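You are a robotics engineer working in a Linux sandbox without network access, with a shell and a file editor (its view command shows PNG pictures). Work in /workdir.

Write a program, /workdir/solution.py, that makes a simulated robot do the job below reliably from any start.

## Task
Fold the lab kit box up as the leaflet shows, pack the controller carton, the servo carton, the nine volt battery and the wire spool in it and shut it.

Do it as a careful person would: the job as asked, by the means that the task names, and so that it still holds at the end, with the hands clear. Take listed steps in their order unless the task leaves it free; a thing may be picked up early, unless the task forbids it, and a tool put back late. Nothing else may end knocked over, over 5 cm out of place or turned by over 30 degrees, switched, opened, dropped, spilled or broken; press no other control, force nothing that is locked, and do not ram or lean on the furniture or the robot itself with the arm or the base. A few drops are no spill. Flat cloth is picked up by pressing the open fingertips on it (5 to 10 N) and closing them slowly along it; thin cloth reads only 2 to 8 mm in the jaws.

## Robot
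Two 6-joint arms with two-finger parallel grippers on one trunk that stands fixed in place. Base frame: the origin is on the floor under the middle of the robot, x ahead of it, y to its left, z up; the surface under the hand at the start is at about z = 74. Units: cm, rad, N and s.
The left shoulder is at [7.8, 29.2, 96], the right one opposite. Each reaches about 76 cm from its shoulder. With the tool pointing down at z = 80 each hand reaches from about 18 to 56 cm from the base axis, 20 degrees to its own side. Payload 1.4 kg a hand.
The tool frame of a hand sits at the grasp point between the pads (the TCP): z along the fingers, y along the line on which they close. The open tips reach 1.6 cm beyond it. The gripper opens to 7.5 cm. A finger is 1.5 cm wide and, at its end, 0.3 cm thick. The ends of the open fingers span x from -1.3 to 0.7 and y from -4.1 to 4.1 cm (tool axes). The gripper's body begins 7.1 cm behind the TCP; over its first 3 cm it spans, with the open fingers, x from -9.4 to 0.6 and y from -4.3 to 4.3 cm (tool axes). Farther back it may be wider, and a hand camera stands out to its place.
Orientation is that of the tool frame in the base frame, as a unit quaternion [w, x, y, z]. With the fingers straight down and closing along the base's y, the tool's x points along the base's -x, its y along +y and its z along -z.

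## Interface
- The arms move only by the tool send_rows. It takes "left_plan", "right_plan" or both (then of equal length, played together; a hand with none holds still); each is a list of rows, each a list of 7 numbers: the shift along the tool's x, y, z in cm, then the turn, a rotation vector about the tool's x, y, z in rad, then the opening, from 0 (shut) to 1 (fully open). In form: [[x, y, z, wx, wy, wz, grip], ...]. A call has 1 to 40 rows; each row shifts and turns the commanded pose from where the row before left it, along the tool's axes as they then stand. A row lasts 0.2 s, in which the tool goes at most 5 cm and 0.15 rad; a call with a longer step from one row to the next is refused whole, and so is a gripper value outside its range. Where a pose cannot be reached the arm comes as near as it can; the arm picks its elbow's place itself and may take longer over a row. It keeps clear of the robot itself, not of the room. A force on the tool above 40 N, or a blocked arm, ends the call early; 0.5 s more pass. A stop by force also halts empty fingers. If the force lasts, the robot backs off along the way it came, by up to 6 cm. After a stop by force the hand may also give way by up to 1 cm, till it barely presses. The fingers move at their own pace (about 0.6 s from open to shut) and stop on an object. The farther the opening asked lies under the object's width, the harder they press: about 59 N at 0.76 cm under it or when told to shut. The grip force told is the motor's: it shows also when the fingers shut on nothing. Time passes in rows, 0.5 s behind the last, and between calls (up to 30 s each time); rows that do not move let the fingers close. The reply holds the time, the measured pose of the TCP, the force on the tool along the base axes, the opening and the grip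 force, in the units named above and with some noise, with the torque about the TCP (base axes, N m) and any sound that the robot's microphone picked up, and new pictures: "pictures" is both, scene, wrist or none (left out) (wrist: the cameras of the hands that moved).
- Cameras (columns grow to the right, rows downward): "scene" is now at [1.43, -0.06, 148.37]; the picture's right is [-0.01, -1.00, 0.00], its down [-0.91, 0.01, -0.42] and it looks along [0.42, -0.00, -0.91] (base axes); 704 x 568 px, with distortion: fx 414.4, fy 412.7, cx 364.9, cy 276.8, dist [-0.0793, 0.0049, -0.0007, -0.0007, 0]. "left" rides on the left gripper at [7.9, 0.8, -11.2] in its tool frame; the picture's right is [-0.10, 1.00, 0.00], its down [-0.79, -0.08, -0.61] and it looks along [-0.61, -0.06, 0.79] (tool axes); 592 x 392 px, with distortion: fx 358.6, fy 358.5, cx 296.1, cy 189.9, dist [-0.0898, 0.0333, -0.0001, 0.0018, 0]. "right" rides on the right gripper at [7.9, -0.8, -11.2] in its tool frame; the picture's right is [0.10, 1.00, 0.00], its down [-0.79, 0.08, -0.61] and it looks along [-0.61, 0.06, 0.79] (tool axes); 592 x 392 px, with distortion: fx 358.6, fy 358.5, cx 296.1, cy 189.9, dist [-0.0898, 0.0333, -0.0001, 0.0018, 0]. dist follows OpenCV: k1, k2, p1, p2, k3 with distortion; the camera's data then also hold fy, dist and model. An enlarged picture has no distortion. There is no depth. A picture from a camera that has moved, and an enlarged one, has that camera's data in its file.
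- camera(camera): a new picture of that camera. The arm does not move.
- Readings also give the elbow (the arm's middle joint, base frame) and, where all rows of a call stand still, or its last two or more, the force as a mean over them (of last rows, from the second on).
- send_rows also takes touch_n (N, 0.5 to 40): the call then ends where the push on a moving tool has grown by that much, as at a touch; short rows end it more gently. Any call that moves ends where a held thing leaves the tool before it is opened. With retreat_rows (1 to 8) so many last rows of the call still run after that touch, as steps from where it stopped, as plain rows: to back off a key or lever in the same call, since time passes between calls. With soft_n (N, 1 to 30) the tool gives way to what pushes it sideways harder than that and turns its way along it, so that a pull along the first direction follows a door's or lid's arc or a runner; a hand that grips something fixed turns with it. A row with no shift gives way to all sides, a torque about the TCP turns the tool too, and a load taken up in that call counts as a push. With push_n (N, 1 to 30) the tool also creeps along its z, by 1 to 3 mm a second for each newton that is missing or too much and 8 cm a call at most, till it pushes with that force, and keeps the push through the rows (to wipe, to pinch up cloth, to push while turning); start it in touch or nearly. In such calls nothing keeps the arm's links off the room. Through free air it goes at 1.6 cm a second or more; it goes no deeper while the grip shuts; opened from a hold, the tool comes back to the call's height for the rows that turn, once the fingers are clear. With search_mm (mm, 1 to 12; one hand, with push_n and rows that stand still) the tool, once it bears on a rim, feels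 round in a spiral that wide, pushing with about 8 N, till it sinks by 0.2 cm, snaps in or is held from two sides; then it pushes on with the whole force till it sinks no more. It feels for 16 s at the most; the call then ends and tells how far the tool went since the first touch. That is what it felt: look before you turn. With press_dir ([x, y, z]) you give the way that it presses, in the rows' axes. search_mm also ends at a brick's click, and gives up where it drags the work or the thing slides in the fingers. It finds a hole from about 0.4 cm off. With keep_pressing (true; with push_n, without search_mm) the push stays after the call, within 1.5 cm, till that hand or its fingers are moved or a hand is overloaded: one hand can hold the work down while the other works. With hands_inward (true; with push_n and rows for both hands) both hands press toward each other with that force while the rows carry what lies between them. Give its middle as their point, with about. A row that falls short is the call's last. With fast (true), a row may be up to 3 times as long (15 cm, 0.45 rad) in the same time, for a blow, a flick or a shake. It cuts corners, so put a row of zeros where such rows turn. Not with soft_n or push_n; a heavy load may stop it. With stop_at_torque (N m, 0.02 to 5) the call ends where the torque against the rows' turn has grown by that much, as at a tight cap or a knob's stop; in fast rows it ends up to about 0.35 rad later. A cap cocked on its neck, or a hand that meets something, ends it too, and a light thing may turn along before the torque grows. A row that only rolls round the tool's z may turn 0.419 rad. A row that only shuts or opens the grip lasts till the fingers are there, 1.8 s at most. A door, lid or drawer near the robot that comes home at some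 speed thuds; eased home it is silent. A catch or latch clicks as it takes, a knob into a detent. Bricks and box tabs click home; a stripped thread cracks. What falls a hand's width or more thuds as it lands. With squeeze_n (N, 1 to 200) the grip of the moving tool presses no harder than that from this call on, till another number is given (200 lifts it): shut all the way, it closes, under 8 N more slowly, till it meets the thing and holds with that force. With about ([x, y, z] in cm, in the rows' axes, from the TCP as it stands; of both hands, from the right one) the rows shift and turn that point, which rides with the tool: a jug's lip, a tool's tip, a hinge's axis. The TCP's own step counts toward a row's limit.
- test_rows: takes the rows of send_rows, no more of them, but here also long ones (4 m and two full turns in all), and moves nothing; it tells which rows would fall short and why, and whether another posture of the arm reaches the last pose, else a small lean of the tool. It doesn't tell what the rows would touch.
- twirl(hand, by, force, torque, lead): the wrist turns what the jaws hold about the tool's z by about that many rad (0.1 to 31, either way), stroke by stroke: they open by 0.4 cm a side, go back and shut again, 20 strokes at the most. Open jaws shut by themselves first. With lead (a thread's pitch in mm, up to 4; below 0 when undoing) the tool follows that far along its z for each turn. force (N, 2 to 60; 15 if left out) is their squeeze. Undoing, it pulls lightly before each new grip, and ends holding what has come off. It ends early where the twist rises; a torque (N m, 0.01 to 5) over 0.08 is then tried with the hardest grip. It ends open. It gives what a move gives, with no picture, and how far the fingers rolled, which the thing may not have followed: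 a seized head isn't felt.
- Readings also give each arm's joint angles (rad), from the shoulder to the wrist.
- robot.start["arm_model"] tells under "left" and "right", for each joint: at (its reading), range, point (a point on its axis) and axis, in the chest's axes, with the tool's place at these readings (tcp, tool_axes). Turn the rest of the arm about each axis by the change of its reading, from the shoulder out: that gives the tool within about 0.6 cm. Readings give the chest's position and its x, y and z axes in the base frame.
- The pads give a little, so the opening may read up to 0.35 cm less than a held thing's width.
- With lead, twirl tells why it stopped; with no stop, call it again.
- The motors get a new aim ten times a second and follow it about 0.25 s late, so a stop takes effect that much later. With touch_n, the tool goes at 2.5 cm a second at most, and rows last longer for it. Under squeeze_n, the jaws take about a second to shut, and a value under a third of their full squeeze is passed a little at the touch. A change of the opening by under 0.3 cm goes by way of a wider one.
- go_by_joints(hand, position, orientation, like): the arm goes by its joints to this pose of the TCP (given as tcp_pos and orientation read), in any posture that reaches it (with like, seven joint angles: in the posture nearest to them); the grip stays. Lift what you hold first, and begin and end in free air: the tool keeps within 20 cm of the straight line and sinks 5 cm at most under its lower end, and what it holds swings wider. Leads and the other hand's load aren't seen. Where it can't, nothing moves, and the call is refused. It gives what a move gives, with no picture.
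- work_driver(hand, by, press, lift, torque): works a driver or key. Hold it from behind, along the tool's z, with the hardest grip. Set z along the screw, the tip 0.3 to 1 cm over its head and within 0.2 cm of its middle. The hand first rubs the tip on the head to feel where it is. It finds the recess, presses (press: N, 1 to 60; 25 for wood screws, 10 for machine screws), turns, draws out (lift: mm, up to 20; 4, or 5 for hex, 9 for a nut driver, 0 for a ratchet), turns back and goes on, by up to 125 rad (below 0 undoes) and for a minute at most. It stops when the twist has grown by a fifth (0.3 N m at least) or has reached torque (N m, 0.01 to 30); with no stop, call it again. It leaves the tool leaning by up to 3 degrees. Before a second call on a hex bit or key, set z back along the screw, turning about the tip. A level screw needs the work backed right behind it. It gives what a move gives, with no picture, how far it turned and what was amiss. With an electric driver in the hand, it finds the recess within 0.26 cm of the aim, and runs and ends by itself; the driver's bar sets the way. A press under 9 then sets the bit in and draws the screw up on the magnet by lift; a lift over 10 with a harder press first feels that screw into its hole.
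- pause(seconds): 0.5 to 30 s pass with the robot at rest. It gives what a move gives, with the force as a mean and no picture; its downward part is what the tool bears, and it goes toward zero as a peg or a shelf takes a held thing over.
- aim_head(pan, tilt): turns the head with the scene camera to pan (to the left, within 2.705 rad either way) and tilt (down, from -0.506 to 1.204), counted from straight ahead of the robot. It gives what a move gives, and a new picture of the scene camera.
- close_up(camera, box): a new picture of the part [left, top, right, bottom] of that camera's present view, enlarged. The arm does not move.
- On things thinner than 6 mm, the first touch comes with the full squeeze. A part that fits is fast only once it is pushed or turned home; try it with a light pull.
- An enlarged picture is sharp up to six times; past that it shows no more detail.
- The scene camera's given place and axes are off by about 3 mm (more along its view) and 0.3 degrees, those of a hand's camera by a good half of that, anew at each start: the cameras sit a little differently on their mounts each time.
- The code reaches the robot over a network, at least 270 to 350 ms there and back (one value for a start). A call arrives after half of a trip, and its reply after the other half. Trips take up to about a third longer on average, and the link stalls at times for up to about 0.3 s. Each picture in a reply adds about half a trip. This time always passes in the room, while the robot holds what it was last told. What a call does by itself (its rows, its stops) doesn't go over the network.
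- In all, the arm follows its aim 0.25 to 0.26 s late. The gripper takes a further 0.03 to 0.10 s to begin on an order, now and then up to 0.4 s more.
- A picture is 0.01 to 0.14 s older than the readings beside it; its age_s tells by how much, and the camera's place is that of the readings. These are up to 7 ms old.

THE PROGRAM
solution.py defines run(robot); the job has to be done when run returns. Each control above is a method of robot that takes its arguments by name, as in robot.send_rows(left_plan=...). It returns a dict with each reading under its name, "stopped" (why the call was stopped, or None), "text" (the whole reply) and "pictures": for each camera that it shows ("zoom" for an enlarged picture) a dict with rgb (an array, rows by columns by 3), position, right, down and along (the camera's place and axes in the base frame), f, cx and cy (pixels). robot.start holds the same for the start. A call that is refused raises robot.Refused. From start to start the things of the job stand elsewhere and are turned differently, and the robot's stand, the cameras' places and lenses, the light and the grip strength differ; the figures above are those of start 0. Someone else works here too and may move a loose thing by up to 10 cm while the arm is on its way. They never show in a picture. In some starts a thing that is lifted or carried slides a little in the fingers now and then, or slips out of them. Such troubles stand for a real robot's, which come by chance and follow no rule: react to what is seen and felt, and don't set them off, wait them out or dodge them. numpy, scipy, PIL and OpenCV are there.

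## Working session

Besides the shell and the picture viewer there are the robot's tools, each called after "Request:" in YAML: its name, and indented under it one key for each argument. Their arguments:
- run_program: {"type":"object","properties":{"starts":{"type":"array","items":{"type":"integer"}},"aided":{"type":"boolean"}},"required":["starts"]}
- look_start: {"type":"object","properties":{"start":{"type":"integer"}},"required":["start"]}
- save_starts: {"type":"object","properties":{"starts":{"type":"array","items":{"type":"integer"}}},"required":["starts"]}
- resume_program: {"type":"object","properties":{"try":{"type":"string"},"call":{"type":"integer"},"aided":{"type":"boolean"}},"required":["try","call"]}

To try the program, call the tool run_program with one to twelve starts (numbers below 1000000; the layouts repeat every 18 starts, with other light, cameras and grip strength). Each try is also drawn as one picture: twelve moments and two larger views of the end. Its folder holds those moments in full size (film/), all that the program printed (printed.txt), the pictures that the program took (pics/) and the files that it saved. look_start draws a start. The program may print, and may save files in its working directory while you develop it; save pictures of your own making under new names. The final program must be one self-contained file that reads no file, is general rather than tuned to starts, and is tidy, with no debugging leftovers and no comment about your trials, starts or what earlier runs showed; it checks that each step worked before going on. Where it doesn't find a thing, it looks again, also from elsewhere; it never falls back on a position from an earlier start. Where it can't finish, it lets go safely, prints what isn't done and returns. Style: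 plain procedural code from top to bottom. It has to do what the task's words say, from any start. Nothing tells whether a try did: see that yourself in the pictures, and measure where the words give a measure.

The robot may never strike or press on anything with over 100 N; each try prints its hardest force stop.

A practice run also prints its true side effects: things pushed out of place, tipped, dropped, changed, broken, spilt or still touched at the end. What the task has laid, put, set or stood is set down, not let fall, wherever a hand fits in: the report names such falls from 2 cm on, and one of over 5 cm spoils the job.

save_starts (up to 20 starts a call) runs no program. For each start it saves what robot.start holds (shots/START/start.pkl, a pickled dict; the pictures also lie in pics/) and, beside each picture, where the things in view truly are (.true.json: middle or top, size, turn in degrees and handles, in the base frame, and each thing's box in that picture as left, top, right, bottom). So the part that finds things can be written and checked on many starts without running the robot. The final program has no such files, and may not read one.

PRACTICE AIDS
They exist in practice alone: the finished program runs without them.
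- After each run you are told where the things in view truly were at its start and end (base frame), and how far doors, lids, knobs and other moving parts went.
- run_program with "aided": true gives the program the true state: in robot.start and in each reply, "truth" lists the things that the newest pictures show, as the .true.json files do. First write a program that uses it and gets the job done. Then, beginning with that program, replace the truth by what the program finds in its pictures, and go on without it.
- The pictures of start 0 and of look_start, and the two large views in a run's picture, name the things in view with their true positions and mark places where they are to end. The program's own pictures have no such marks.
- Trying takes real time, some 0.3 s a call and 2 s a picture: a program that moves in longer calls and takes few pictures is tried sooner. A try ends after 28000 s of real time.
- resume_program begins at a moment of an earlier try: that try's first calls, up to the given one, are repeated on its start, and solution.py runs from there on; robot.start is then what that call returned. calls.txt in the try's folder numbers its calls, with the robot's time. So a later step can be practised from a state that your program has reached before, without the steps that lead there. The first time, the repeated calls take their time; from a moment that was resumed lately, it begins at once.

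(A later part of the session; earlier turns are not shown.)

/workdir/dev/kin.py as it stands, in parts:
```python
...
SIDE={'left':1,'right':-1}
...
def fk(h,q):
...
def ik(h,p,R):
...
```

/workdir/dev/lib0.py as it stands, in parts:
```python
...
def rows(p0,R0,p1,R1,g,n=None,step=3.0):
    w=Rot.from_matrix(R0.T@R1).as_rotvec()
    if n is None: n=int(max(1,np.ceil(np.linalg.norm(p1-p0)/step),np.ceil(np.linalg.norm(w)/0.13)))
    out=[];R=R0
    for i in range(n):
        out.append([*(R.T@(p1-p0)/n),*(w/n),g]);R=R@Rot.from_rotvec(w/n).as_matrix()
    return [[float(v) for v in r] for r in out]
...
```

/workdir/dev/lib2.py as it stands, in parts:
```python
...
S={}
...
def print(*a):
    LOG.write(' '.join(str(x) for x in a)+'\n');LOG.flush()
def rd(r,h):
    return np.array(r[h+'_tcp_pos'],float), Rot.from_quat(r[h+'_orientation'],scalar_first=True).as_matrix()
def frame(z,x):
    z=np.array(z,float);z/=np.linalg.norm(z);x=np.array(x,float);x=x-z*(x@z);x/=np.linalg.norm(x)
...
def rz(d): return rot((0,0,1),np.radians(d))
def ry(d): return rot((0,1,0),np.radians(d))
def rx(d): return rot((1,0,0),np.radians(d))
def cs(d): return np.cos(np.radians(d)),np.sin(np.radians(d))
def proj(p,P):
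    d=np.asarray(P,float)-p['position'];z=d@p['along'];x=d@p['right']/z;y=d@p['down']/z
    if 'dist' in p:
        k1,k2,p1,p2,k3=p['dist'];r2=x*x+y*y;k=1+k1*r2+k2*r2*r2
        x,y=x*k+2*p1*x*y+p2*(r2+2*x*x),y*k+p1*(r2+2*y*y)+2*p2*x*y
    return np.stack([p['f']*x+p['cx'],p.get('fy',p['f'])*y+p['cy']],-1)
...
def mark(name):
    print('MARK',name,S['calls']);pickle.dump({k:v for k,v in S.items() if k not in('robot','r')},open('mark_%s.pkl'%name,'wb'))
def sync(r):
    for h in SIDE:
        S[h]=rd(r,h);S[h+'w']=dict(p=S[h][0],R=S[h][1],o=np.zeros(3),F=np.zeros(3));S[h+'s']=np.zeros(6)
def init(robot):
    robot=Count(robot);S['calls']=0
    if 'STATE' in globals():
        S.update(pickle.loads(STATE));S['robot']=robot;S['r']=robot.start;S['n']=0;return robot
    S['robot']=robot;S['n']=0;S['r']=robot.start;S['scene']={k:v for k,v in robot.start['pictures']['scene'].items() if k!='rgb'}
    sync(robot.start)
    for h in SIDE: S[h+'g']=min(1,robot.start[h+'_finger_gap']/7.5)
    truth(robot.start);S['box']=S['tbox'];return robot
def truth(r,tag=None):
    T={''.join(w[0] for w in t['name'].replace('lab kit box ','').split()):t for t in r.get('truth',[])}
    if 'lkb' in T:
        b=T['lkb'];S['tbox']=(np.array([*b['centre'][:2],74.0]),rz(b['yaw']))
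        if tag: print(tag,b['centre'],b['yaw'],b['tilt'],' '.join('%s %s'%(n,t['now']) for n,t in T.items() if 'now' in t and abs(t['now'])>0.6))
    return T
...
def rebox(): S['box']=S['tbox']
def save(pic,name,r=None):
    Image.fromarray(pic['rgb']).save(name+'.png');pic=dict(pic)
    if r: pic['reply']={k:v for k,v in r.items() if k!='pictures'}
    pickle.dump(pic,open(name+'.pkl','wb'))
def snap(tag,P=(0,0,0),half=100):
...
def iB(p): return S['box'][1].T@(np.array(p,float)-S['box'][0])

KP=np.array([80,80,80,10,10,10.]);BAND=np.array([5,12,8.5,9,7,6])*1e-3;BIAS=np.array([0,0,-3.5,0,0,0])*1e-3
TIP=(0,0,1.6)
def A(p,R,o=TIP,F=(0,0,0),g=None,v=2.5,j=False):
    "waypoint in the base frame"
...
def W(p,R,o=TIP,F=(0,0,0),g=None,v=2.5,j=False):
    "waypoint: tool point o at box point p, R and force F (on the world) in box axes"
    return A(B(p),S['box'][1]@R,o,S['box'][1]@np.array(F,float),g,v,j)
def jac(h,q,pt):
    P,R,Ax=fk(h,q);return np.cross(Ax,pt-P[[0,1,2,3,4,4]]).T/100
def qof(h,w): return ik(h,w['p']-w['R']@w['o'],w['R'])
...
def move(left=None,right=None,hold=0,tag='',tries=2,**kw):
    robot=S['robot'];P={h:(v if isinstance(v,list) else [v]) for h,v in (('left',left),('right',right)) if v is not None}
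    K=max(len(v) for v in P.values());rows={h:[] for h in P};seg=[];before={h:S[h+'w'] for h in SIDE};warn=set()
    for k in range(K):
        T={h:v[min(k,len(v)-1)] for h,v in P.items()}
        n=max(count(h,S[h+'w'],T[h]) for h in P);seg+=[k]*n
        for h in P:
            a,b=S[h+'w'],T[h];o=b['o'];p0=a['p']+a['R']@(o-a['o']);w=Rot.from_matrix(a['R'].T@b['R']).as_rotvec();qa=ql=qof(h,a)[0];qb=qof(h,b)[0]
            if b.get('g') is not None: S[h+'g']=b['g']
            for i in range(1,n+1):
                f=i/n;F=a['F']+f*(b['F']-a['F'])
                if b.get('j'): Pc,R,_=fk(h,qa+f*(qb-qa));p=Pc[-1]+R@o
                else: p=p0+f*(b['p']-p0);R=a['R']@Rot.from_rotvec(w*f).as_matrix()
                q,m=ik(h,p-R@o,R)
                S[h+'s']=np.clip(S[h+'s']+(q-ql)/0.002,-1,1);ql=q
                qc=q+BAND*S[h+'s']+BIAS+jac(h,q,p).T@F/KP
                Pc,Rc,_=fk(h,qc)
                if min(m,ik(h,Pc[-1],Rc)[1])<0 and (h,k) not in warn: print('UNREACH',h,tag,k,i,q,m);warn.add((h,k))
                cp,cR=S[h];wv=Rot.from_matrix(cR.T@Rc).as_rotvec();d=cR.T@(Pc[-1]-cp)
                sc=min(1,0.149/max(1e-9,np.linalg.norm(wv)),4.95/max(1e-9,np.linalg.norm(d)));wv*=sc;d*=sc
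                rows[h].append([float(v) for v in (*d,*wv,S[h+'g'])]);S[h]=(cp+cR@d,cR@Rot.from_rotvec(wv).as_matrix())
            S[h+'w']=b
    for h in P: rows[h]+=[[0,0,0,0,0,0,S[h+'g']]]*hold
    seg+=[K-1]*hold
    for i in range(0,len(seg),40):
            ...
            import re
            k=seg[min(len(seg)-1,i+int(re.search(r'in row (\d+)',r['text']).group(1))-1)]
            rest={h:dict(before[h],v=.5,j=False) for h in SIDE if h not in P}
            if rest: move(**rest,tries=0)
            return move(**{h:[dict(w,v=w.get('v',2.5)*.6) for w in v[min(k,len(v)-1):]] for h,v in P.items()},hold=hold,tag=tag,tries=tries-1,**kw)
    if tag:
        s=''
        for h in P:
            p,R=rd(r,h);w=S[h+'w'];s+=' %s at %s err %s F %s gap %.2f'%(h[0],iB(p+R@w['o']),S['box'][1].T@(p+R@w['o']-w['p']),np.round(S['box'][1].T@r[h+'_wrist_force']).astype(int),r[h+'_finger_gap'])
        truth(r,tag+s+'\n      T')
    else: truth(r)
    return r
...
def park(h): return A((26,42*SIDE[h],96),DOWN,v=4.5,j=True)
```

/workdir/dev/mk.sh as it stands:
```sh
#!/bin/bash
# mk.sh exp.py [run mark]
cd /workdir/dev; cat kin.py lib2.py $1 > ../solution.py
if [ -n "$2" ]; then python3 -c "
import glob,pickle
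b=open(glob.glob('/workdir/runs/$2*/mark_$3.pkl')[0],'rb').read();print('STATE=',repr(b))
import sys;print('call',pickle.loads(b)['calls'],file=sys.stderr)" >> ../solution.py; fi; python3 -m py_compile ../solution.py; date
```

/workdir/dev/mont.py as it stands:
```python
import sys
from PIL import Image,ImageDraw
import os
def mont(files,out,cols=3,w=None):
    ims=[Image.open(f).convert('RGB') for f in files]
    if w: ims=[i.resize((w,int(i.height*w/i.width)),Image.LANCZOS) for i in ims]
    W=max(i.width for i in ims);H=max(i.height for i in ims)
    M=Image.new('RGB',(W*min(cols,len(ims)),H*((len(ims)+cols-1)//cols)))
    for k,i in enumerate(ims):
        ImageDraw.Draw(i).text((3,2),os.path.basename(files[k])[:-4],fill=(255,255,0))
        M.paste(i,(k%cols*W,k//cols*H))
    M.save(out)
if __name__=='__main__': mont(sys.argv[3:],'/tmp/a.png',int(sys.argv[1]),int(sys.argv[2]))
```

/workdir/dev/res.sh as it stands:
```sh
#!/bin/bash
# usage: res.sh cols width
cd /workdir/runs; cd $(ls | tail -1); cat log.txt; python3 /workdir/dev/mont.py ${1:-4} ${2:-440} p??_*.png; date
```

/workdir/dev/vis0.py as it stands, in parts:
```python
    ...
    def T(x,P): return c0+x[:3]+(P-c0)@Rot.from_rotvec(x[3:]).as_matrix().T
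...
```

```bash
cd /workdir/dev; cat > cal0.py <<'EOF'
from vis0 import *
for run in ('015_start17','015_start1'):
  out=pickle.load(open('/tmp/cal_%s.pkl'%run,'rb'))
  for h in SIDE:
    O=[o for o in out if o[0]==h];rows=[];ql=None
    for _,q,p,R,c0,x,H in O:
        P,_,A=fk(h,q);piv=P[[0,1,2,3,4,4]]
        Jq=np.r_[np.cross(A,c0-piv).T,A.T]       # camera twist per joint offset
        sg=np.zeros(6) if ql is None else np.sign(q-ql);ql=q
        grav=sum(m*np.cross(A,c-piv)[:,2]*(np.arange(6)<=k) for m,c,k in((1.5,(P[1]+P[2])/2,1),(1,(P[2]+P[3])/2,2),(.4,P[3],3),(.4,P[4],4),(.7,P[4]+R@[0,0,6],5)))*-.098
        rows.append((Jq,np.kron(np.eye(2),R),Jq*sg,Jq*grav,np.r_[np.eye(3),np.zeros((3,3))],-x,H,p-c0))
    for name,use,sd in(('off',[0],[.03]),('off+cam',[0,1],[.03,[.15]*3+[.003]*3]),('+back',[0,1,2],[.03,[.15]*3+[.003]*3,.005]),('+grav+T',[0,1,2,3,4],[.03,[.15]*3+[.003]*3,.005,.003,.1])):
        X=[np.hstack([r[k] for k in use]) for r in rows];pr=np.concatenate([np.ones(rows[0][k].shape[1])*s for k,s in zip(use,sd)])
        Hs=[np.linalg.inv(np.linalg.inv(r[6])/16+np.diag([.03]*3+[.001]*3)**2) for r in rows]
        b=np.linalg.solve(sum(x.T@H@x for x,H in zip(X,Hs))+np.diag(pr**-2.),sum(x.T@H@r[5] for x,H,r in zip(X,Hs,rows)))
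        E=np.array([r[5]-x@b for x,r in zip(X,rows)]);dp=np.array([e[:3]+np.cross(e[3:],r[7]) for e,r in zip(E,rows)])
        print(run,h[0],name,'rms',dp.std(0),np.degrees(E[:,3:]).std(0),'off',np.degrees(b[:6]))
        if name=='+grav+T':print('     cam',b[6:9],np.degrees(b[9:12]),'back',np.degrees(b[12:18]),'grav',b[18:24]*1e3,b[24:])
EOF
python3 cal0.py
```

```text
015_start17 l off rms [0.1  0.16 0.07] [0.16 0.16 0.16] off [ 0.03  0.5  -0.89  0.71 -0.25 -3.54]
015_start17 l off+cam rms [0.09 0.12 0.06] [0.16 0.15 0.17] off [-0.05  0.44 -0.49  0.36 -0.26 -3.56]
015_start17 l +back rms [0.08 0.06 0.06] [0.11 0.06 0.06] off [-0.01  0.52 -0.54  0.37 -0.28 -3.27]
015_start17 l +grav+T rms [0.06 0.06 0.05] [0.11 0.07 0.05] off [-0.1   0.28  0.01  0.04 -0.28 -3.35]
     cam [-0.04 -0.06 -0.16] [-0.07 -0.11  0.06] back [-0.17 -0.08 -0.06 -0.08 -0.08 -0.29] grav [ 0.   -0.21  0.49  4.28  2.19 -0.  ] [ 0.13 -0.17  0.09]
015_start17 r off rms [0.1  0.12 0.09] [0.21 0.27 0.17] off [ 0.4  -1.38  2.36 -2.06  0.94  1.16]
015_start17 r off+cam rms [0.07 0.09 0.07] [0.16 0.16 0.16] off [ 0.4  -0.83  1.44 -1.41  1.01  1.23]
015_start17 r +back rms [0.05 0.07 0.06] [0.16 0.13 0.08] off [ 0.43 -0.55  1.18 -1.36  1.05  1.22]
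015_start17 r +grav+T rms [0.06 0.05 0.05] [0.09 0.08 0.09] off [-0.09 -0.8   1.68 -1.16  0.96  0.71]
     cam [0.22 0.1  0.  ] [ 0.23 -0.38 -0.02] back [-0.13 -0.01  0.03 -0.03 -0.06  0.03] grav [ 0.    0.59 -3.04  3.98  1.74  0.01] [-0.4   0.24 -0.04]
015_start1 l off rms [0.28 0.25 0.1 ] [0.36 0.21 0.16] off [ 1.16 -0.76  1.35 -1.64  2.06 -1.11]
015_start1 l off+cam rms [0.11 0.14 0.08] [0.33 0.12 0.17] off [ 1.07 -0.71  1.28 -1.51  2.3  -1.17]
015_start1 l +back rms [0.11 0.14 0.08] [0.33 0.12 0.09] off [ 1.09 -0.61  1.24 -1.56  2.29 -1.04]
015_start1 l +grav+T rms [0.11 0.12 0.07] [0.3  0.1  0.09] off [ 0.65 -0.89  0.88 -1.4   2.2  -1.49]
     cam [ 0.02 -0.29  0.04] [ 0.2  -0.01  0.1 ] back [-0.13  0.    0.08  0.04 -0.01 -0.13] grav [ 0.    0.49  0.47  2.55 -0.68  0.  ] [-0.27 -0.24  0.01]
015_start1 r off rms [0.14 0.14 0.08] [0.19 0.25 0.16] off [ 0.66 -0.3   0.27 -0.12  1.39 -0.07]
015_start1 r off+cam rms [0.11 0.12 0.06] [0.12 0.19 0.18] off [ 0.6  -0.11  0.36 -0.31  1.47 -0.1 ]
015_start1 r +back rms [0.08 0.08 0.06] [0.13 0.17 0.09] off [ 0.62  0.09  0.23 -0.34  1.52  0.06]
015_start1 r +grav+T rms [0.06 0.06 0.05] [0.14 0.11 0.09] off [ 0.13 -0.82  0.98 -0.13  1.42 -0.44]
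     cam [ 0.02  0.13 -0.1 ] [ 0.03 -0.25 -0.04] back [-0.18 -0.01  0.03 -0.02 -0.06 -0.15] grav [ 0.    0.98 -2.22  3.58  1.01 -0.  ] [-0.14  0.36 -0.05]
```

```bash
cd /workdir/dev; python3 - <<'EOF'
s=open('lib2.py').read()
s=s.replace('''def rd(r,h):
    return np.array(r[h+'_tcp_pos'],float), Rot.from_quat(r[h+'_orientation'],scalar_first=True).as_matrix()
''','''OFF={'left':np.radians([-0.05,0.44,-0.49,0.36,-0.26,-3.56]),'right':np.radians([0.4,-0.83,1.44,-1.41,1.01,1.23])}
def raw(r,h):
    return np.array(r[h+'_tcp_pos'],float), Rot.from_quat(r[h+'_orientation'],scalar_first=True).as_matrix()
def rd(r,h):
    P,R,_=fk(h,ik(h,*raw(r,h))[0]+OFF[h]);return P[-1],R
''')
s=s.replace("S[h]=rd(r,h);S[h+'w']=dict(p=S[h][0],R=S[h][1],","S[h]=raw(r,h);S[h+'w']=dict(p=rd(r,h)[0],R=rd(r,h)[1],")
s=s.replace("qc=q+BAND","qc=q-OFF[h]+BAND")
open('lib2.py','w').write(s)
EOF
cat > e5.py <<'EOF'
def HD(h): return {'left':-1,'right':1}[h]
def press(h,p,R,F):
    return [W(np.add(p,(0,0,1.2)),R,g=0),W(p,R,F=(0,0,-3),v=.35),W(p,R,F=(0,0,-F))]
def drag(c,yaw):
    Rs={h:ry(15*HD(h))@rx(15)@D for h in SIDE};P={h:(11*HD(h),0,.28) for h in SIDE}
    move(**{h:[W(np.add(P[h],(0,0,8)),Rs[h],g=0,j=True,v=4)]+press(h,P[h],Rs[h],8) for h in SIDE},tag='dragdown')
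    S['box']=(np.array([*c,74.]),rz(yaw))
    move(**{h:W(P[h],Rs[h],F=(0,0,-8),v=.8) for h in SIDE},tag='drag')
    move(**{h:[W(P[h],Rs[h]),W(np.add(P[h],(0,0,8)),Rs[h])] for h in SIDE},tag='up');rebox()
def run(robot):
    robot=init(robot)
    move(left=park('left'),right=park('right'));snap('s',(0,5,0),150)
    drag((37,3),-90);mark('flat')
    for s,h,o in ((1,'right','left'),(-1,'left','right')):
        L=ry(-25*s)@D;g=.5;R=ry(12*s)@rx(10)@D;off=(.4,-3.75*g*s,1.6)
        move(**{o:W((-3*s,0,9),L,g=0),h:W((16.2*s,0,9),R,off,g=g)})
        move(**{o:press(o,(-3*s,0,.28),L,22),h:[W((16.2*s,0,1.2),R,off),W((16.2*s,0,0),R,off,(0,0,-2),v=.35)]},tag='down')
        move(**{h:W((14.8*s,0,0),R,off,(-6*s,0,-2),v=.4)},tag='in')
        def arc(a,Fr,Ft,r=5.3):
            c,n=cs(a);return W((s*(9.65+r*c),0,r*n),R,off,(s*(-Fr*c-Ft*n),0,-Fr*n+Ft*c),v=.5)
        move(**{h:arc(0,11,-1)},tag='press')
        move(**{h:[arc(0,11,1),arc(5,11,2.5),arc(15,11,3.5)]},tag='15')
        move(**{h:[arc(30,10,3.7),arc(45,7,3.7)]},tag='45')
        move(**{h:[arc(60,3,4,4.6),arc(75,0,4.5,4)]},tag='75')
        for a in ((90,100,110,120) if s>0 else (112,112,112)):
            move(**{h:[arc(75,0,0,4),arc(90,0,4.5,4),arc(a,0,4.5,4)]},tag='a%d'%a)
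            if s<0: move(**{h:arc(a,0,4.5,4)},hold=30,tag='held')
            move(**{h:[arc(a-25,0,0,4),arc(60,0,0,4)]},tag='rel')
        snap('side')
        move(**{o:[W((-3*s,0,.28),L),W((-3*s,0,10),L)],h:[arc(60,0,0,4),W((12*s,0,10),R,off)]},tag='end');rebox()
    mark('sides')
EOF
./mk.sh e5.py
```

```text
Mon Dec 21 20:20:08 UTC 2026
```

Request:
run_program:
  starts: [17]
  aided: true

```text
start 17: the program ran to its end; ended at 107 s after 40 calls; force stops 0; side effects: none; picture: runs/016_start17/film.png
truly, at the start (base frame, cm): lab kit box middle [42.3, 5.2, 74.1], turned -85.0 degrees; controller carton middle [34.1, 37.4, 75.0], turned 147.0 degrees; lab kit box inside top [42.5, 5.3, 74.3], turned -85.0 degrees; servo carton middle [45.9, 29.2, 75.0], turned 92.0 degrees; nine volt battery middle [34.3, -15.4, 74.8], turned 24.0 degrees; wire spool middle [43.7, -24.8, 75.0], turned -83.0 degrees; lab kit box right front ear middle [33.2, -7.9, 74.1], turned to -0.0 degrees (shut 90.0, open 0.0); lab kit box right side middle [43.4, -7.0, 74.1], turned to 0.0 degrees (shut 90.0, open 0.0); lab kit box front wall middle [32.0, 4.3, 74.1], turned to -0.0 degrees (shut 90.0, open 0.0); lab kit box wall top middle [29.0, 4.0, 74.1], turned to -0.0 degrees (shut 90.0, open 0.0); lab kit box inner wall middle [26.1, 3.8, 74.1], turned to -0.0 degrees (shut 90.0, open 0.0); lab kit box right back ear middle [53.6, -6.1, 74.1], turned to 0.0 degrees (shut 90.0, open 0.0); lab kit box left front ear middle [31.0, 16.6, 74.1], turned to -0.0 degrees (shut 90.0, open 0.0); lab kit box back wall middle [52.6, 6.2, 74.1], turned to -0.0 degrees (shut 90.0, open 0.0); lab kit box left side middle [41.2, 17.5, 74.1], turned to 0.0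 degrees (shut 90.0, open 0.0); lab kit box right lid wing middle [63.7, -4.1, 74.1], turned to 0.0 degrees (shut 90.0, open 0.0)
truly, at the end (base frame, cm): lab kit box middle [39.8, 3.8, 74.1], turned -88.0 degrees; controller carton middle [34.1, 37.4, 75.0], turned 147.0 degrees; lab kit box inside top [40.0, 3.8, 74.3], turned -88.0 degrees; servo carton middle [45.9, 29.2, 75.0], turned 92.0 degrees; nine volt battery middle [34.3, -15.4, 74.8], turned 24.0 degrees; wire spool middle [43.7, -24.8, 75.0], turned -83.0 degrees; lab kit box left side middle [39.4, 16.1, 74.2], turned to 0.5 degrees (shut 90.0, open 0.0); lab kit box right side middle [40.3, -8.5, 74.2], turned to 0.4 degrees (shut 90.0, open 0.0); lab kit box front wall middle [29.5, 3.4, 74.2], turned to 0.0 degrees (shut 90.0, open 0.0); lab kit box left front ear middle [29.1, 15.7, 74.2], turned to 0.1 degrees (shut 90.0, open 0.0); lab kit box left back ear middle [49.6, 16.5, 74.2], turned to 0.1 degrees (shut 90.0, open 0.0); lab kit box back wall middle [50.2, 4.2, 74.2], turned to 0.0 degrees (shut 90.0, open 0.0); lab kit box right front ear middle [30.1, -8.9, 74.2], turned to 0.0 degrees (shut 90.0, open 0.0); lab kit box wall top middle [26.5, 3.2, 74.2], turned to -0.0 degrees (shut 90.0, open 0.0); lab kit box right back ear middle [50.6, -8.1, 74.2], turned to 0.1 degrees (shut 90.0, open 0.0); lab kit box inner wall middle [23.6, 3.1, 74.2], turned to -0.0 degrees (shut 90.0, open 0.0)
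truly, parts that move: lab kit box right front ear turns from 90 (shut) to 0 (open) degrees: -0 at the start, -0 to 0.1 on the way, 0 at the end; lab kit box right side turns from 90 (shut) to 0 (open) degrees: 0 at the start, 0 to 0.5 on the way, 0.4 at the end; lab kit box front wall turns from 90 (shut) to 0 (open) degrees: -0 at the start, -0 to -0 on the way, 0 at the end; lab kit box wall top turns from 90 (shut) to 0 (open) degrees: -0 at the start, -0 to -0 on the way, -0 at the end; lab kit box inner wall turns from 90 (shut) to 0 (open) degrees: -0 at the start, -0 to -0 on the way, -0 at the end; lab kit box right back ear turns from 90 (shut) to 0 (open) degrees: 0 at the start, 0 to 0.1 on the way, 0.1 at the end; lab kit box left front ear turns from 90 (shut) to 0 (open) degrees: -0 at the start, -0 to 0.1 on the way, 0.1 at the end; lab kit box back wall turns from 90 (shut) to 0 (open) degrees: -0 at the start, -0 to 0.1 on the way, 0 at the end
```

```bash
cd /workdir/dev; ./res.sh 3 500
```

```text
  [1 s] t=3 [42.3, 5.2, 74.1] -85.0 0 
dragdown l at [-11.23  -0.37   0.2 ] err [-0.23 -0.37 -0.08] F [-2  1 12] gap 0.02 r at [11.03 -0.62  0.26] err [ 0.03 -0.62 -0.02] F [ 3 -4 10] gap 0.02
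      T [42.3, 5.2, 74.1] -85.0 0 
drag l at [-11.77   1.63   0.42] err [-0.77  1.63  0.14] F [0 4 4] gap 0.02 r at [10.97  1.51  0.39] err [-0.03  1.51  0.11] F [-2  6  3] gap 0.02
      T [39.9, 3.8, 74.2] -88.0 0 
up l at [-11.15  -0.03   8.2 ] err [-0.15 -0.03 -0.08] F [-1  0 -3] gap 0.02 r at [11.1   0.13  8.33] err [0.1  0.13 0.05] F [ 1 -1 -2] gap 0.02
      T [39.8, 3.8, 74.2] -88.0 0 
MARK flat 5
down l at [-3.45 -0.46 -0.17] err [-0.45 -0.46 -0.45] F [-2  1 24] gap 0.02 r at [16.31 -0.33 -0.02] err [ 0.11 -0.33 -0.02] F [ 1 -2  5] gap 3.80
      T [39.8, 3.8, 74.1] -88.0 0 
in r at [14.49 -0.34  0.08] err [-0.31 -0.34  0.08] F [ 7 -1  3] gap 3.86
      T [39.8, 3.8, 74.1] -88.0 0 
press r at [14.37 -0.33  0.13] err [-0.58 -0.33  0.13] F [8 3 3] gap 3.88
      T [39.8, 3.8, 74.1] -88.0 0 
15 r at [8.29 0.91 3.64] err [-6.48  0.91  2.27] F [ 0  0 -2] gap 3.79
      T [39.8, 3.8, 74.1] -88.0 0 
45 r at [9.3  0.32 4.37] err [-4.1   0.32  0.62] F [ 2 -1 -2] gap 3.79
      T [39.8, 3.8, 74.1] -88.0 0 
75 r at [7.79 0.69 5.06] err [-2.89  0.69  1.19] F [ 3 -4  0] gap 3.79
      T [39.8, 3.8, 74.1] -88.0 0 
a90 r at [7.26 0.08 4.69] err [-2.39  0.08  0.69] F [ 1 -3  1] gap 3.79
      T [39.8, 3.8, 74.1] -88.0 0 
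rel r at [11.3   0.18  3.46] err [-0.35  0.18  0.  ] F [-4  5 -3] gap 3.79
      T [39.8, 3.8, 74.1] -88.0 0 
a100 r at [6.48 0.24 4.54] err [-2.48  0.24  0.6 ] F [ 2 -1  2] gap 3.79
      T [39.8, 3.8, 74.1] -88.0 0 
rel r at [11.4  -0.01  3.33] err [-0.25 -0.01 -0.13] F [-2  3 -1] gap 3.79
      T [39.8, 3.8, 74.1] -88.0 0 
a110 r at [5.83 0.18 4.13] err [-2.45  0.18  0.37] F [ 2 -3  1] gap 3.79
      T [39.8, 3.8, 74.1] -88.0 0 
rel r at [11.48 -0.01  3.45] err [-0.17 -0.01 -0.02] F [-2  2  0] gap 3.79
      T [39.8, 3.8, 74.1] -88.0 0 
a120 r at [ 5.46 -0.04  3.66] err [-2.19 -0.04  0.2 ] F [1 1 0] gap 3.79
      T [39.8, 3.8, 74.1] -88.0 0 
rel r at [11.5  -0.01  3.4 ] err [-0.15 -0.01 -0.07] F [-3  5 -2] gap 3.79
      T [39.8, 3.8, 74.1] -88.0 0 
  [2 side] t=48 [39.8, 3.8, 74.1] -88.0 0 
end l at [-2.96 -0.1   9.95] err [ 0.04 -0.1  -0.05] F [-1 -1 -3] gap 0.02 r at [11.87 -0.05  9.9 ] err [-0.13 -0.05 -0.1 ] F [ 0  0 -2] gap 3.79
      T [39.8, 3.7, 74.1] -88.0 0 
down l at [-16.42  -0.27  -0.05] err [-0.22 -0.27 -0.05] F [ 1 -1  4] gap 3.81 r at [ 3.44 -0.43 -0.02] err [ 0.44 -0.43 -0.3 ] F [ 2 -1 26] gap 0.00
      T [39.8, 3.7, 74.1] -88.0 0 
in l at [-14.62   0.09   0.03] err [0.18 0.09 0.03] F [-8 -4  4] gap 3.84
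      T [39.8, 3.7, 74.1] -88.0 0 
press l at [-14.49   0.08   0.08] err [0.46 0.08 0.08] F [-9 -1  3] gap 3.87
      T [39.8, 3.7, 74.1] -88.0 0 
15 l at [-8.9   0.69  3.31] err [5.87 0.69 1.94] F [ 0 -3  0] gap 3.79
      T [39.8, 3.7, 74.1] -88.0 0 
45 l at [-9.57  0.25  4.28] err [3.83 0.25 0.53] F [-2 -3 -2] gap 3.79
      T [39.8, 3.7, 74.1] -88.0 0 
75 l at [-8.09  0.51  4.72] err [2.6  0.51 0.86] F [-3 -5  1] gap 3.79
      T [39.8, 3.7, 74.1] -88.0 0 
a112 l at [-6.04  0.01  3.98] err [2.12 0.01 0.27] F [-2 -2  1] gap 3.79
      T [39.8, 3.7, 74.1] -88.0 0 
held l at [-5.98  0.04  3.99] err [2.17 0.04 0.28] F [-2 -2  0] gap 3.79
      T [39.8, 3.7, 74.1] -88.0 0 
rel l at [-11.35   0.01   3.37] err [ 0.3   0.01 -0.09] F [ 2  3 -1] gap 3.79
      T [39.8, 3.7, 74.1] -88.0 0 
a112 l at [-5.99  0.07  4.03] err [2.16 0.07 0.32] F [-1 -3  0] gap 3.79
      T [39.8, 3.7, 74.1] -88.0 0 
held l at [-5.95  0.09  4.05] err [2.2  0.09 0.34] F [-2 -3  1] gap 3.79
      T [39.8, 3.7, 74.1] -88.0 0 
rel l at [-11.43   0.05   3.47] err [0.22 0.05 0.01] F [ 2  3 -2] gap 3.79
      T [39.8, 3.7, 74.1] -88.0 0 
a112 l at [-6.01  0.08  3.97] err [2.14 0.08 0.26] F [-2 -2  1] gap 3.79
      T [39.8, 3.7, 74.1] -88.0 0 
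held l at [-5.97  0.1   3.98] err [2.18 0.1  0.27] F [-2 -2  0] gap 3.79
      T [39.8, 3.7, 74.1] -88.0 0 
rel l at [-11.58   0.03   3.41] err [ 0.07  0.03 -0.05] F [2 3 0] gap 3.79
      T [39.8, 3.7, 74.1] -88.0 0 
  [3 side] t=103 [39.8, 3.7, 74.1] -88.0 0 
end l at [-12.01   0.     9.95] err [-0.01  0.   -0.05] F [ 1  0 -2] gap 3.79 r at [ 2.74 -0.34  9.9 ] err [-0.26 -0.34 -0.1 ] F [ 1 -1 -2] gap 0.00
      T [39.8, 3.8, 74.1] -88.0 0 
MARK sides 40
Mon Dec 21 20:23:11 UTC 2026
```

View /tmp/a.png

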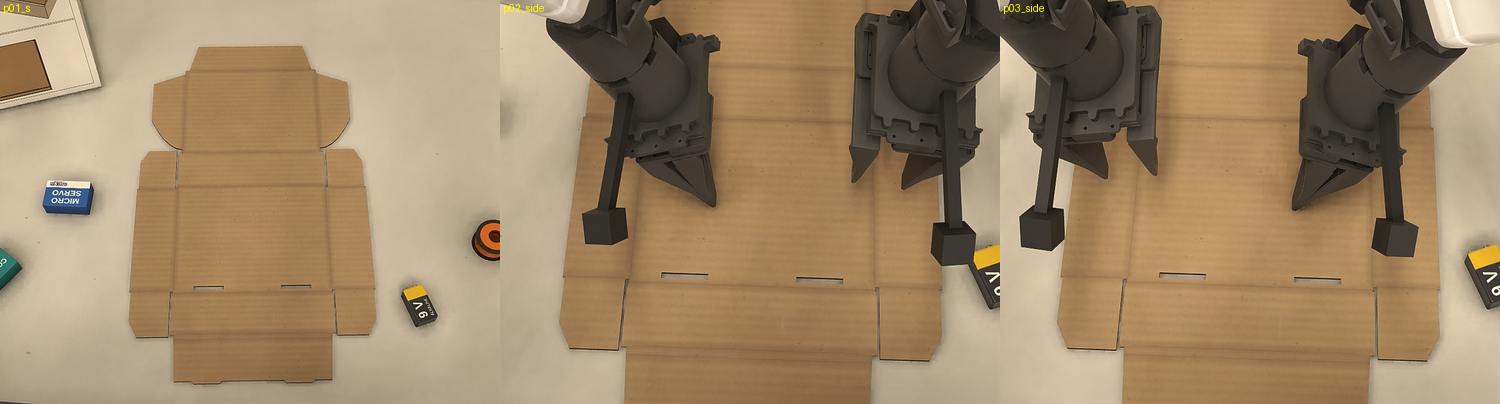

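```bash
cd /workdir/dev; cat >> lib2.py <<'EOF'
def HD(h): return {'left':-1,'right':1}[h]
def press(h,p,R,F):
    return [W(np.add(p,(0,0,1.2)),R,g=0),W(p,R,F=(0,0,-3),v=.35),W(p,R,F=(0,0,-F))]
def tipzoom(h,o,tag,half=49):
    s=SIDE[h];c=proj(dict(position=np.array([7.9,.8*s,-11.2]),right=np.array([-.1*s,1,0]),down=np.array([-.79,-.08*s,-.61]),along=np.array([-.61,-.06*s,.79]),f=358.6,cx=296,cy=190),o)
    r=S['robot'].close_up(camera=h,box=[int(c[0]-half),int(c[1]-half*.66),int(c[0]+half),int(c[1]+half*.66)]);S['n']+=1;save(r['pictures']['zoom'],'p%02d_%s'%(S['n'],tag),r)
EOF
cat > e6.py <<'EOF'
def run(robot):
    robot=init(robot)
    for s,h,o in ((1,'right','left'),):
        L=ry(-25*s)@D;g=.5;R=ry(12*s)@rx(10)@D;off=(.4,-3.75*g*s,1.6)
        move(**{o:W((-3*s,0,9),L,g=0),h:W((16.2*s,0,9),R,off,g=g)})
        move(**{o:press(o,(-3*s,0,.28),L,22),h:[W((16.2*s,0,1.2),R,off),W((16.2*s,0,0),R,off,(0,0,-2),v=.35)]},tag='down');tipzoom(h,off,'down');snap('down',h);snap('hold',o)
        move(**{h:W((14.8*s,0,0),R,off,(-6*s,0,-2),v=.4)},tag='in');tipzoom(h,off,'in');snap('in',h)
        def arc(a,Fr,Ft,r=5.3):
            c,n=cs(a);return W((s*(9.65+r*c),0,r*n),R,off,(s*(-Fr*c-Ft*n),0,-Fr*n+Ft*c),v=.5)
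        move(**{h:arc(0,11,-1)},tag='press');tipzoom(h,off,'press');snap('press',h)
        for w in (arc(0,11,0),arc(0,11,1),arc(1,11,1.5),arc(3,11,2),arc(5,11,2.5),arc(15,11,3.5)):
            move(**{h:w},tag='lift');tipzoom(h,off,'lift')
EOF
./mk.sh e6.py 016 flat
```

```text
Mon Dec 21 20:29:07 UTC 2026call 5
```

Request:
resume_program:
  try: "016_start17"
  call: 5
  aided: true

```text
start 17: the program ran to its end; ended at 38 s after 23 calls; force stops 0; side effects: kit box is still touched; picture: runs/017_start17/film.png
truly, at the start (base frame, cm): lab kit box middle [42.3, 5.2, 74.1], turned -85.0 degrees; controller carton middle [34.1, 37.4, 75.0], turned 147.0 degrees; lab kit box inside top [42.5, 5.3, 74.3], turned -85.0 degrees; servo carton middle [45.9, 29.2, 75.0], turned 92.0 degrees; nine volt battery middle [34.3, -15.4, 74.8], turned 24.0 degrees; wire spool middle [43.7, -24.8, 75.0], turned -83.0 degrees; lab kit box right front ear middle [33.2, -7.9, 74.1], turned to -0.0 degrees (shut 90.0, open 0.0); lab kit box right side middle [43.4, -7.0, 74.1], turned to 0.0 degrees (shut 90.0, open 0.0); lab kit box front wall middle [32.0, 4.3, 74.1], turned to -0.0 degrees (shut 90.0, open 0.0); lab kit box wall top middle [29.0, 4.0, 74.1], turned to -0.0 degrees (shut 90.0, open 0.0); lab kit box inner wall middle [26.1, 3.8, 74.1], turned to -0.0 degrees (shut 90.0, open 0.0); lab kit box right back ear middle [53.6, -6.1, 74.1], turned to 0.0 degrees (shut 90.0, open 0.0); lab kit box left front ear middle [31.0, 16.6, 74.1], turned to -0.0 degrees (shut 90.0, open 0.0); lab kit box back wall middle [52.6, 6.2, 74.1], turned to -0.0 degrees (shut 90.0, open 0.0); lab kit box left side middle [41.2, 17.5, 74.1], turned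 to 0.0 degrees (shut 90.0, open 0.0); lab kit box right lid wing middle [63.7, -4.1, 74.1], turned to 0.0 degrees (shut 90.0, open 0.0)
truly, at the end (base frame, cm): lab kit box middle [39.9, 3.8, 74.1], turned -88.0 degrees; controller carton middle [34.1, 37.4, 75.0], turned 147.0 degrees; lab kit box inside top [40.0, 3.8, 74.3], turned -88.0 degrees; servo carton middle [45.9, 29.2, 75.0], turned 92.0 degrees; nine volt battery middle [34.3, -15.4, 74.8], turned 24.0 degrees; wire spool middle [43.7, -24.8, 75.0], turned -83.0 degrees; lab kit box right side middle [40.4, -8.5, 74.2], turned to 0.8 degrees (shut 90.0, open 0.0); lab kit box left side middle [39.4, 16.1, 74.2], turned to 0.1 degrees (shut 90.0, open 0.0); lab kit box front wall middle [29.6, 3.4, 74.1], turned to 0.0 degrees (shut 90.0, open 0.0); lab kit box back wall middle [50.2, 4.2, 74.1], turned to 0.1 degrees (shut 90.0, open 0.0); lab kit box right back ear middle [50.6, -8.0, 74.2], turned to 0.1 degrees (shut 90.0, open 0.0); lab kit box left front ear middle [29.1, 15.7, 74.2], turned to 0.0 degrees (shut 90.0, open 0.0); lab kit box right front ear middle [30.1, -8.9, 74.2], turned to 0.0 degrees (shut 90.0, open 0.0); lab kit box left back ear middle [49.6, 16.5, 74.2], turned to 0.1 degrees (shut 90.0, open 0.0); lab kit box wall top middle [26.6, 3.3, 74.2], turned to -0.0 degrees (shut 90.0, open 0.0); lab kit box inner wall middle [23.6, 3.2, 74.2], turned to -0.0 degrees (shut 90.0, open 0.0)
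truly, parts that move: lab kit box right front ear turns from 90 (shut) to 0 (open) degrees: -0 at the start, -0 to -0 on the way, 0 at the end; lab kit box right side turns from 90 (shut) to 0 (open) degrees: 0 at the start, 0 to 3.9 on the way, 0.8 at the end; lab kit box front wall turns from 90 (shut) to 0 (open) degrees: -0 at the start, -0 to -0 on the way, 0 at the end; lab kit box wall top turns from 90 (shut) to 0 (open) degrees: -0 at the start, -0 to -0 on the way, -0 at the end; lab kit box inner wall turns from 90 (shut) to 0 (open) degrees: -0 at the start, -0 to -0 on the way, -0 at the end; lab kit box right back ear turns from 90 (shut) to 0 (open) degrees: 0 at the start, 0 to 0.1 on the way, 0.1 at the end; lab kit box left front ear turns from 90 (shut) to 0 (open) degrees: -0 at the start, -0 to -0 on the way, 0 at the end; lab kit box back wall turns from 90 (shut) to 0 (open) degrees: -0 at the start, -0 to 0.1 on the way, 0.1 at the end
```

```bash
cd /workdir/dev; ./res.sh 4 400
```

```text
down l at [-3.5  -0.44 -0.16] err [-0.5  -0.44 -0.44] F [-2 -2 24] gap 0.00 r at [16.38 -0.34 -0.01] err [ 0.18 -0.34 -0.01] F [ 0 -2  5] gap 3.78
      T [39.9, 3.8, 74.1] -88.0 0 
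  [2 down] t=19 [39.9, 3.8, 74.1] -88.0 0 
  [3 hold] t=19 [39.9, 3.8, 74.1] -88.0 0 
in r at [14.51 -0.22  0.04] err [-0.29 -0.22  0.04] F [ 8 -4  4] gap 3.84
      T [39.9, 3.8, 74.1] -88.0 0 
  [5 in] t=23 [39.9, 3.8, 74.1] -88.0 0 
press r at [14.35 -0.19  0.13] err [-0.6  -0.19  0.13] F [9 1 2] gap 3.89
      T [39.9, 3.8, 74.1] -88.0 0 
  [7 press] t=26 [39.9, 3.8, 74.1] -88.0 0 
lift r at [14.35 -0.19  0.14] err [-0.6  -0.19  0.14] F [10 -1  1] gap 3.89
      T [39.9, 3.8, 74.1] -88.0 0 
lift r at [14.34 -0.18  0.15] err [-0.61 -0.18  0.15] F [10  0 -1] gap 3.89
      T [39.9, 3.8, 74.1] -88.0 0 
lift r at [14.33 -0.16  0.18] err [-0.62 -0.16  0.09] F [ 9  0 -2] gap 3.89
      T [39.9, 3.8, 74.1] -88.0 0 
lift r at [14.31 -0.15  0.28] err [-0.63 -0.15  0.  ] F [ 9 -1 -4] gap 3.89
      T [39.9, 3.8, 74.1] -88.0 0 rs 1.3
lift r at [14.28 -0.1   0.57] err [-0.65 -0.1   0.11] F [ 8  1 -3] gap 3.86
      T [39.9, 3.8, 74.1] -88.0 0 rs 3.9
lift r at [8.27 0.82 3.78] err [-6.5   0.82  2.41] F [ 0  0 -1] gap 3.80
      T [39.9, 3.8, 74.1] -88.0 0 rs 0.8
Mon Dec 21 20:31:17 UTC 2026
```

View /tmp/a.png

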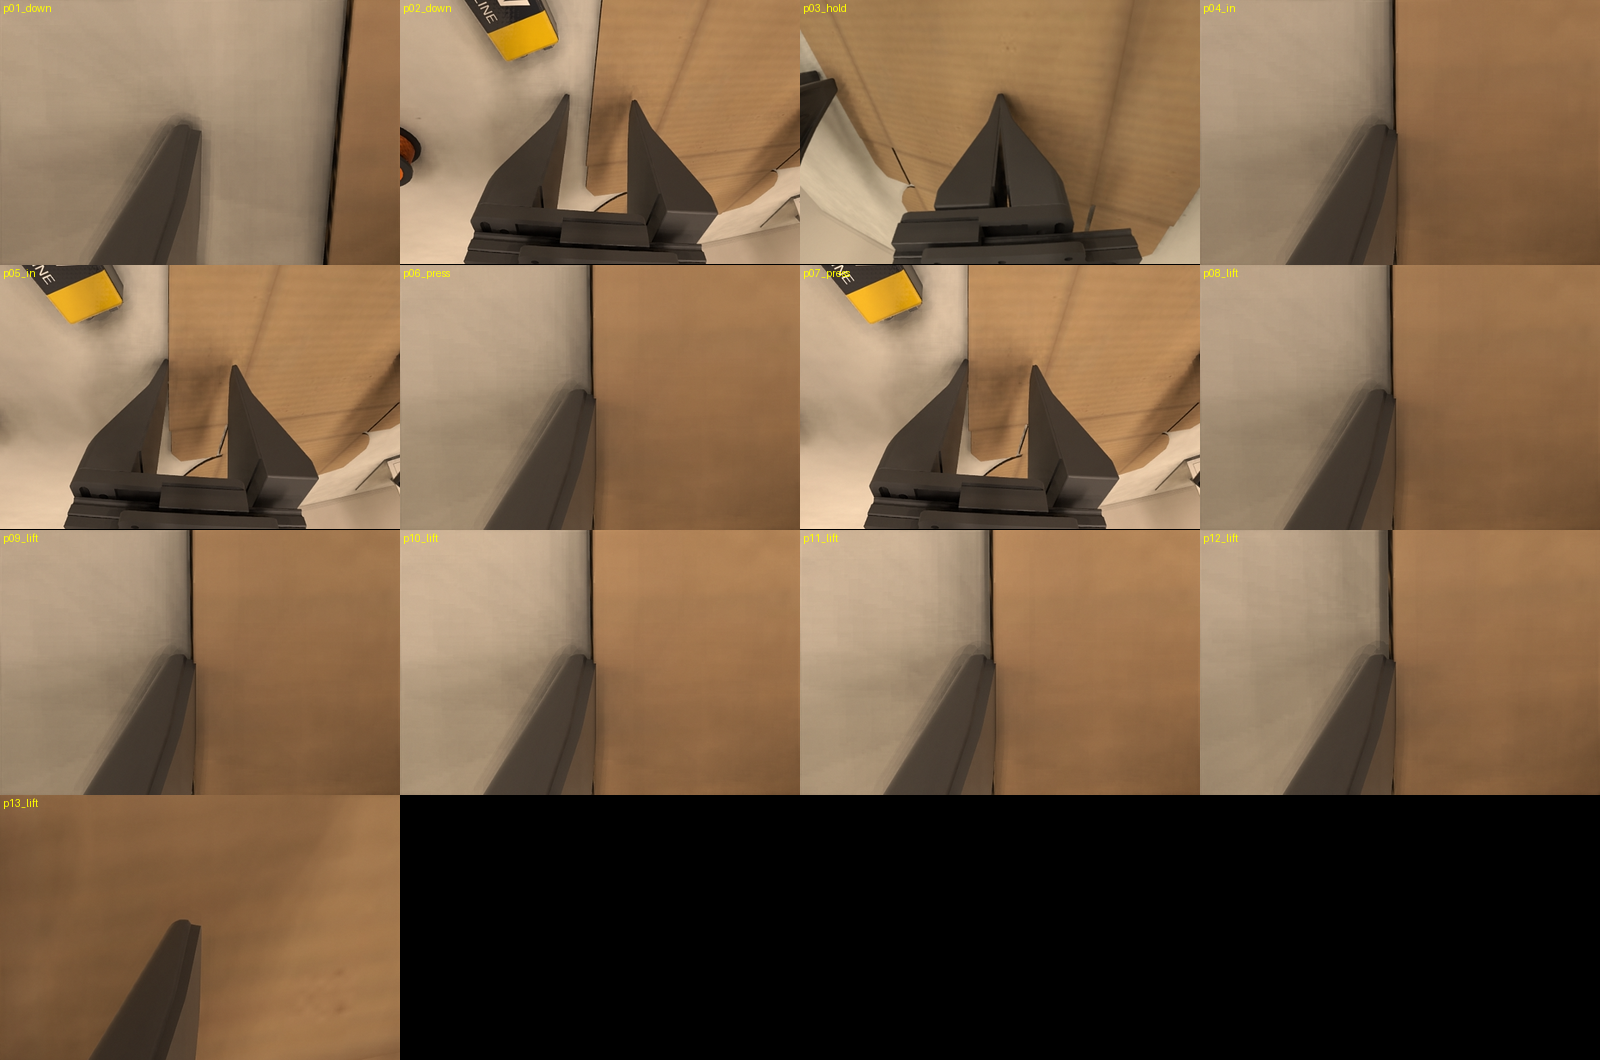

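```bash
cd /workdir/dev; python3 - <<'EOF'
s=open('lib2.py').read()
s=s.replace("TIP=(0,0,1.6)\n","TIP=(0,0,1.6);FLEX=np.array([1,.6,.6,9,9,9])*1e-3\n")
s=s.replace("""                S[h+'s']=np.clip(S[h+'s']+(q-ql)/0.002,-1,1);ql=q
                qc=q-OFF[h]+BAND*S[h+'s']+BIAS+jac(h,q,p).T@F/KP
""","""                tau=jac(h,q,p).T@F;q=q+FLEX*tau
                S[h+'s']=np.clip(S[h+'s']+(q-ql)/0.002,-1,1);ql=q
                qc=q-OFF[h]+BAND*S[h+'s']+BIAS+tau/KP
""")
s=s.replace("qa=ql=qof(h,a)[0];","qa=qof(h,a)[0];ql=qa+FLEX*(jac(h,qa,a['p']).T@a['F']);")
s=s.replace("truth(r,tag+s+'\\n      T')","truth(r,tag+s+' |')").replace("s+=' %s at %s err %s F %s gap %.2f'%(h[0],iB(p+R@w['o']),S['box'][1].T@(p+R@w['o']-w['p']),np.round(S['box'][1].T@r[h+'_wrist_force']).astype(int),r[h+'_finger_gap'])","s+=' %s %s e%s F%s g%.1f'%(h[0],fm(iB(p+R@w['o'])),fm(S['box'][1].T@(p+R@w['o']-w['p'])),fm(S['box'][1].T@r[h+'_wrist_force'],0),r[h+'_finger_gap'])")
s=s.replace("print(tag,b['centre'],b['yaw'],b['tilt'],","print(tag,fm(b['centre']),int(b['yaw']),b['tilt'] or '',")
s+='''def fm(v,n=1): return '('+','.join('%.*f'%(n,x) for x in v)+')'
'''
open('lib2.py','w').write(s)
EOF
cat > e7.py <<'EOF'
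def run(robot):
    robot=init(robot)
    for s,h,o in ((1,'right','left'),(-1,'left','right')):
        L=ry(-25*s)@D;g=.5;R=ry(8*s)@rx(10)@D;off=(.4,-3.75*g*s,1.6);hp=(-1*s,0,.28)
        move(**{o:W((-1*s,0,9),L,g=0),h:W((16.2*s,0,9),R,off,g=g)})
        move(**{o:press(o,hp,L,26),h:[W((16.2*s,0,1.2),R,off),W((16.2*s,0,0),R,off,(0,0,-2),v=.35)]},tag='down')
        move(**{h:W((14.95*s,0,0),R,off,(-6*s,0,-3),v=.4)},tag='in')
        def arc(a,Fr,Ft,r=5.3,v=.3):
            c,n=cs(a);return W((s*(9.65+r*c),0,r*n),R,off,(s*(-Fr*c-Ft*n),0,-Fr*n+Ft*c),v=v)
        move(**{h:arc(0,14,-2),o:W(hp,L,F=(6*s,0,-26))},tag='press')
        move(**{h:[arc(0,14,1),arc(5,14,2),arc(15,14,3.5)]},tag='15')
        move(**{h:[arc(25,14,3.7),arc(35,13,3.7)]},tag='35')
        R=ry(25*s)@rx(10)@D
        move(**{h:[arc(25,0,0,5.5,1),W((17*s,0,1.5),R,off),W((16*s,0,.5),R,off)],o:W(hp,L,F=(3*s,0,-20))},tag='out')
        move(**{h:[W((13.8*s,0,.8),R,off,(-3*s,0,1),v=.6),W((12.3*s,0,1.8),R,off,(-5*s,0,1),v=.6)]},tag='scoop')
        move(**{h:[arc(75,0,4.5,4,.6)]},tag='75')
        for a in ((90,100,110,120) if s>0 else (112,112,112)):
            move(**{h:[arc(70,0,0,4,1),arc(90,0,4.5,4,.7),arc(a,0,4.5,4,.7)]},tag='a%d'%a)
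            if s<0: move(**{h:arc(a,0,4.5,4)},hold=30,tag='held')
            move(**{h:[arc(a-25,0,0,4,1),arc(55,0,0,4,1)]},tag='rel')
        snap('side')
        move(**{o:[W(hp,L),W((-1*s,0,10),L)],h:[arc(55,0,0,4),W((13*s,0,10),R,off)]},tag='end');rebox()
    mark('sides')
EOF
./mk.sh e7.py 016 flat
```

```text
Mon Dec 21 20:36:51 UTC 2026call 5
```

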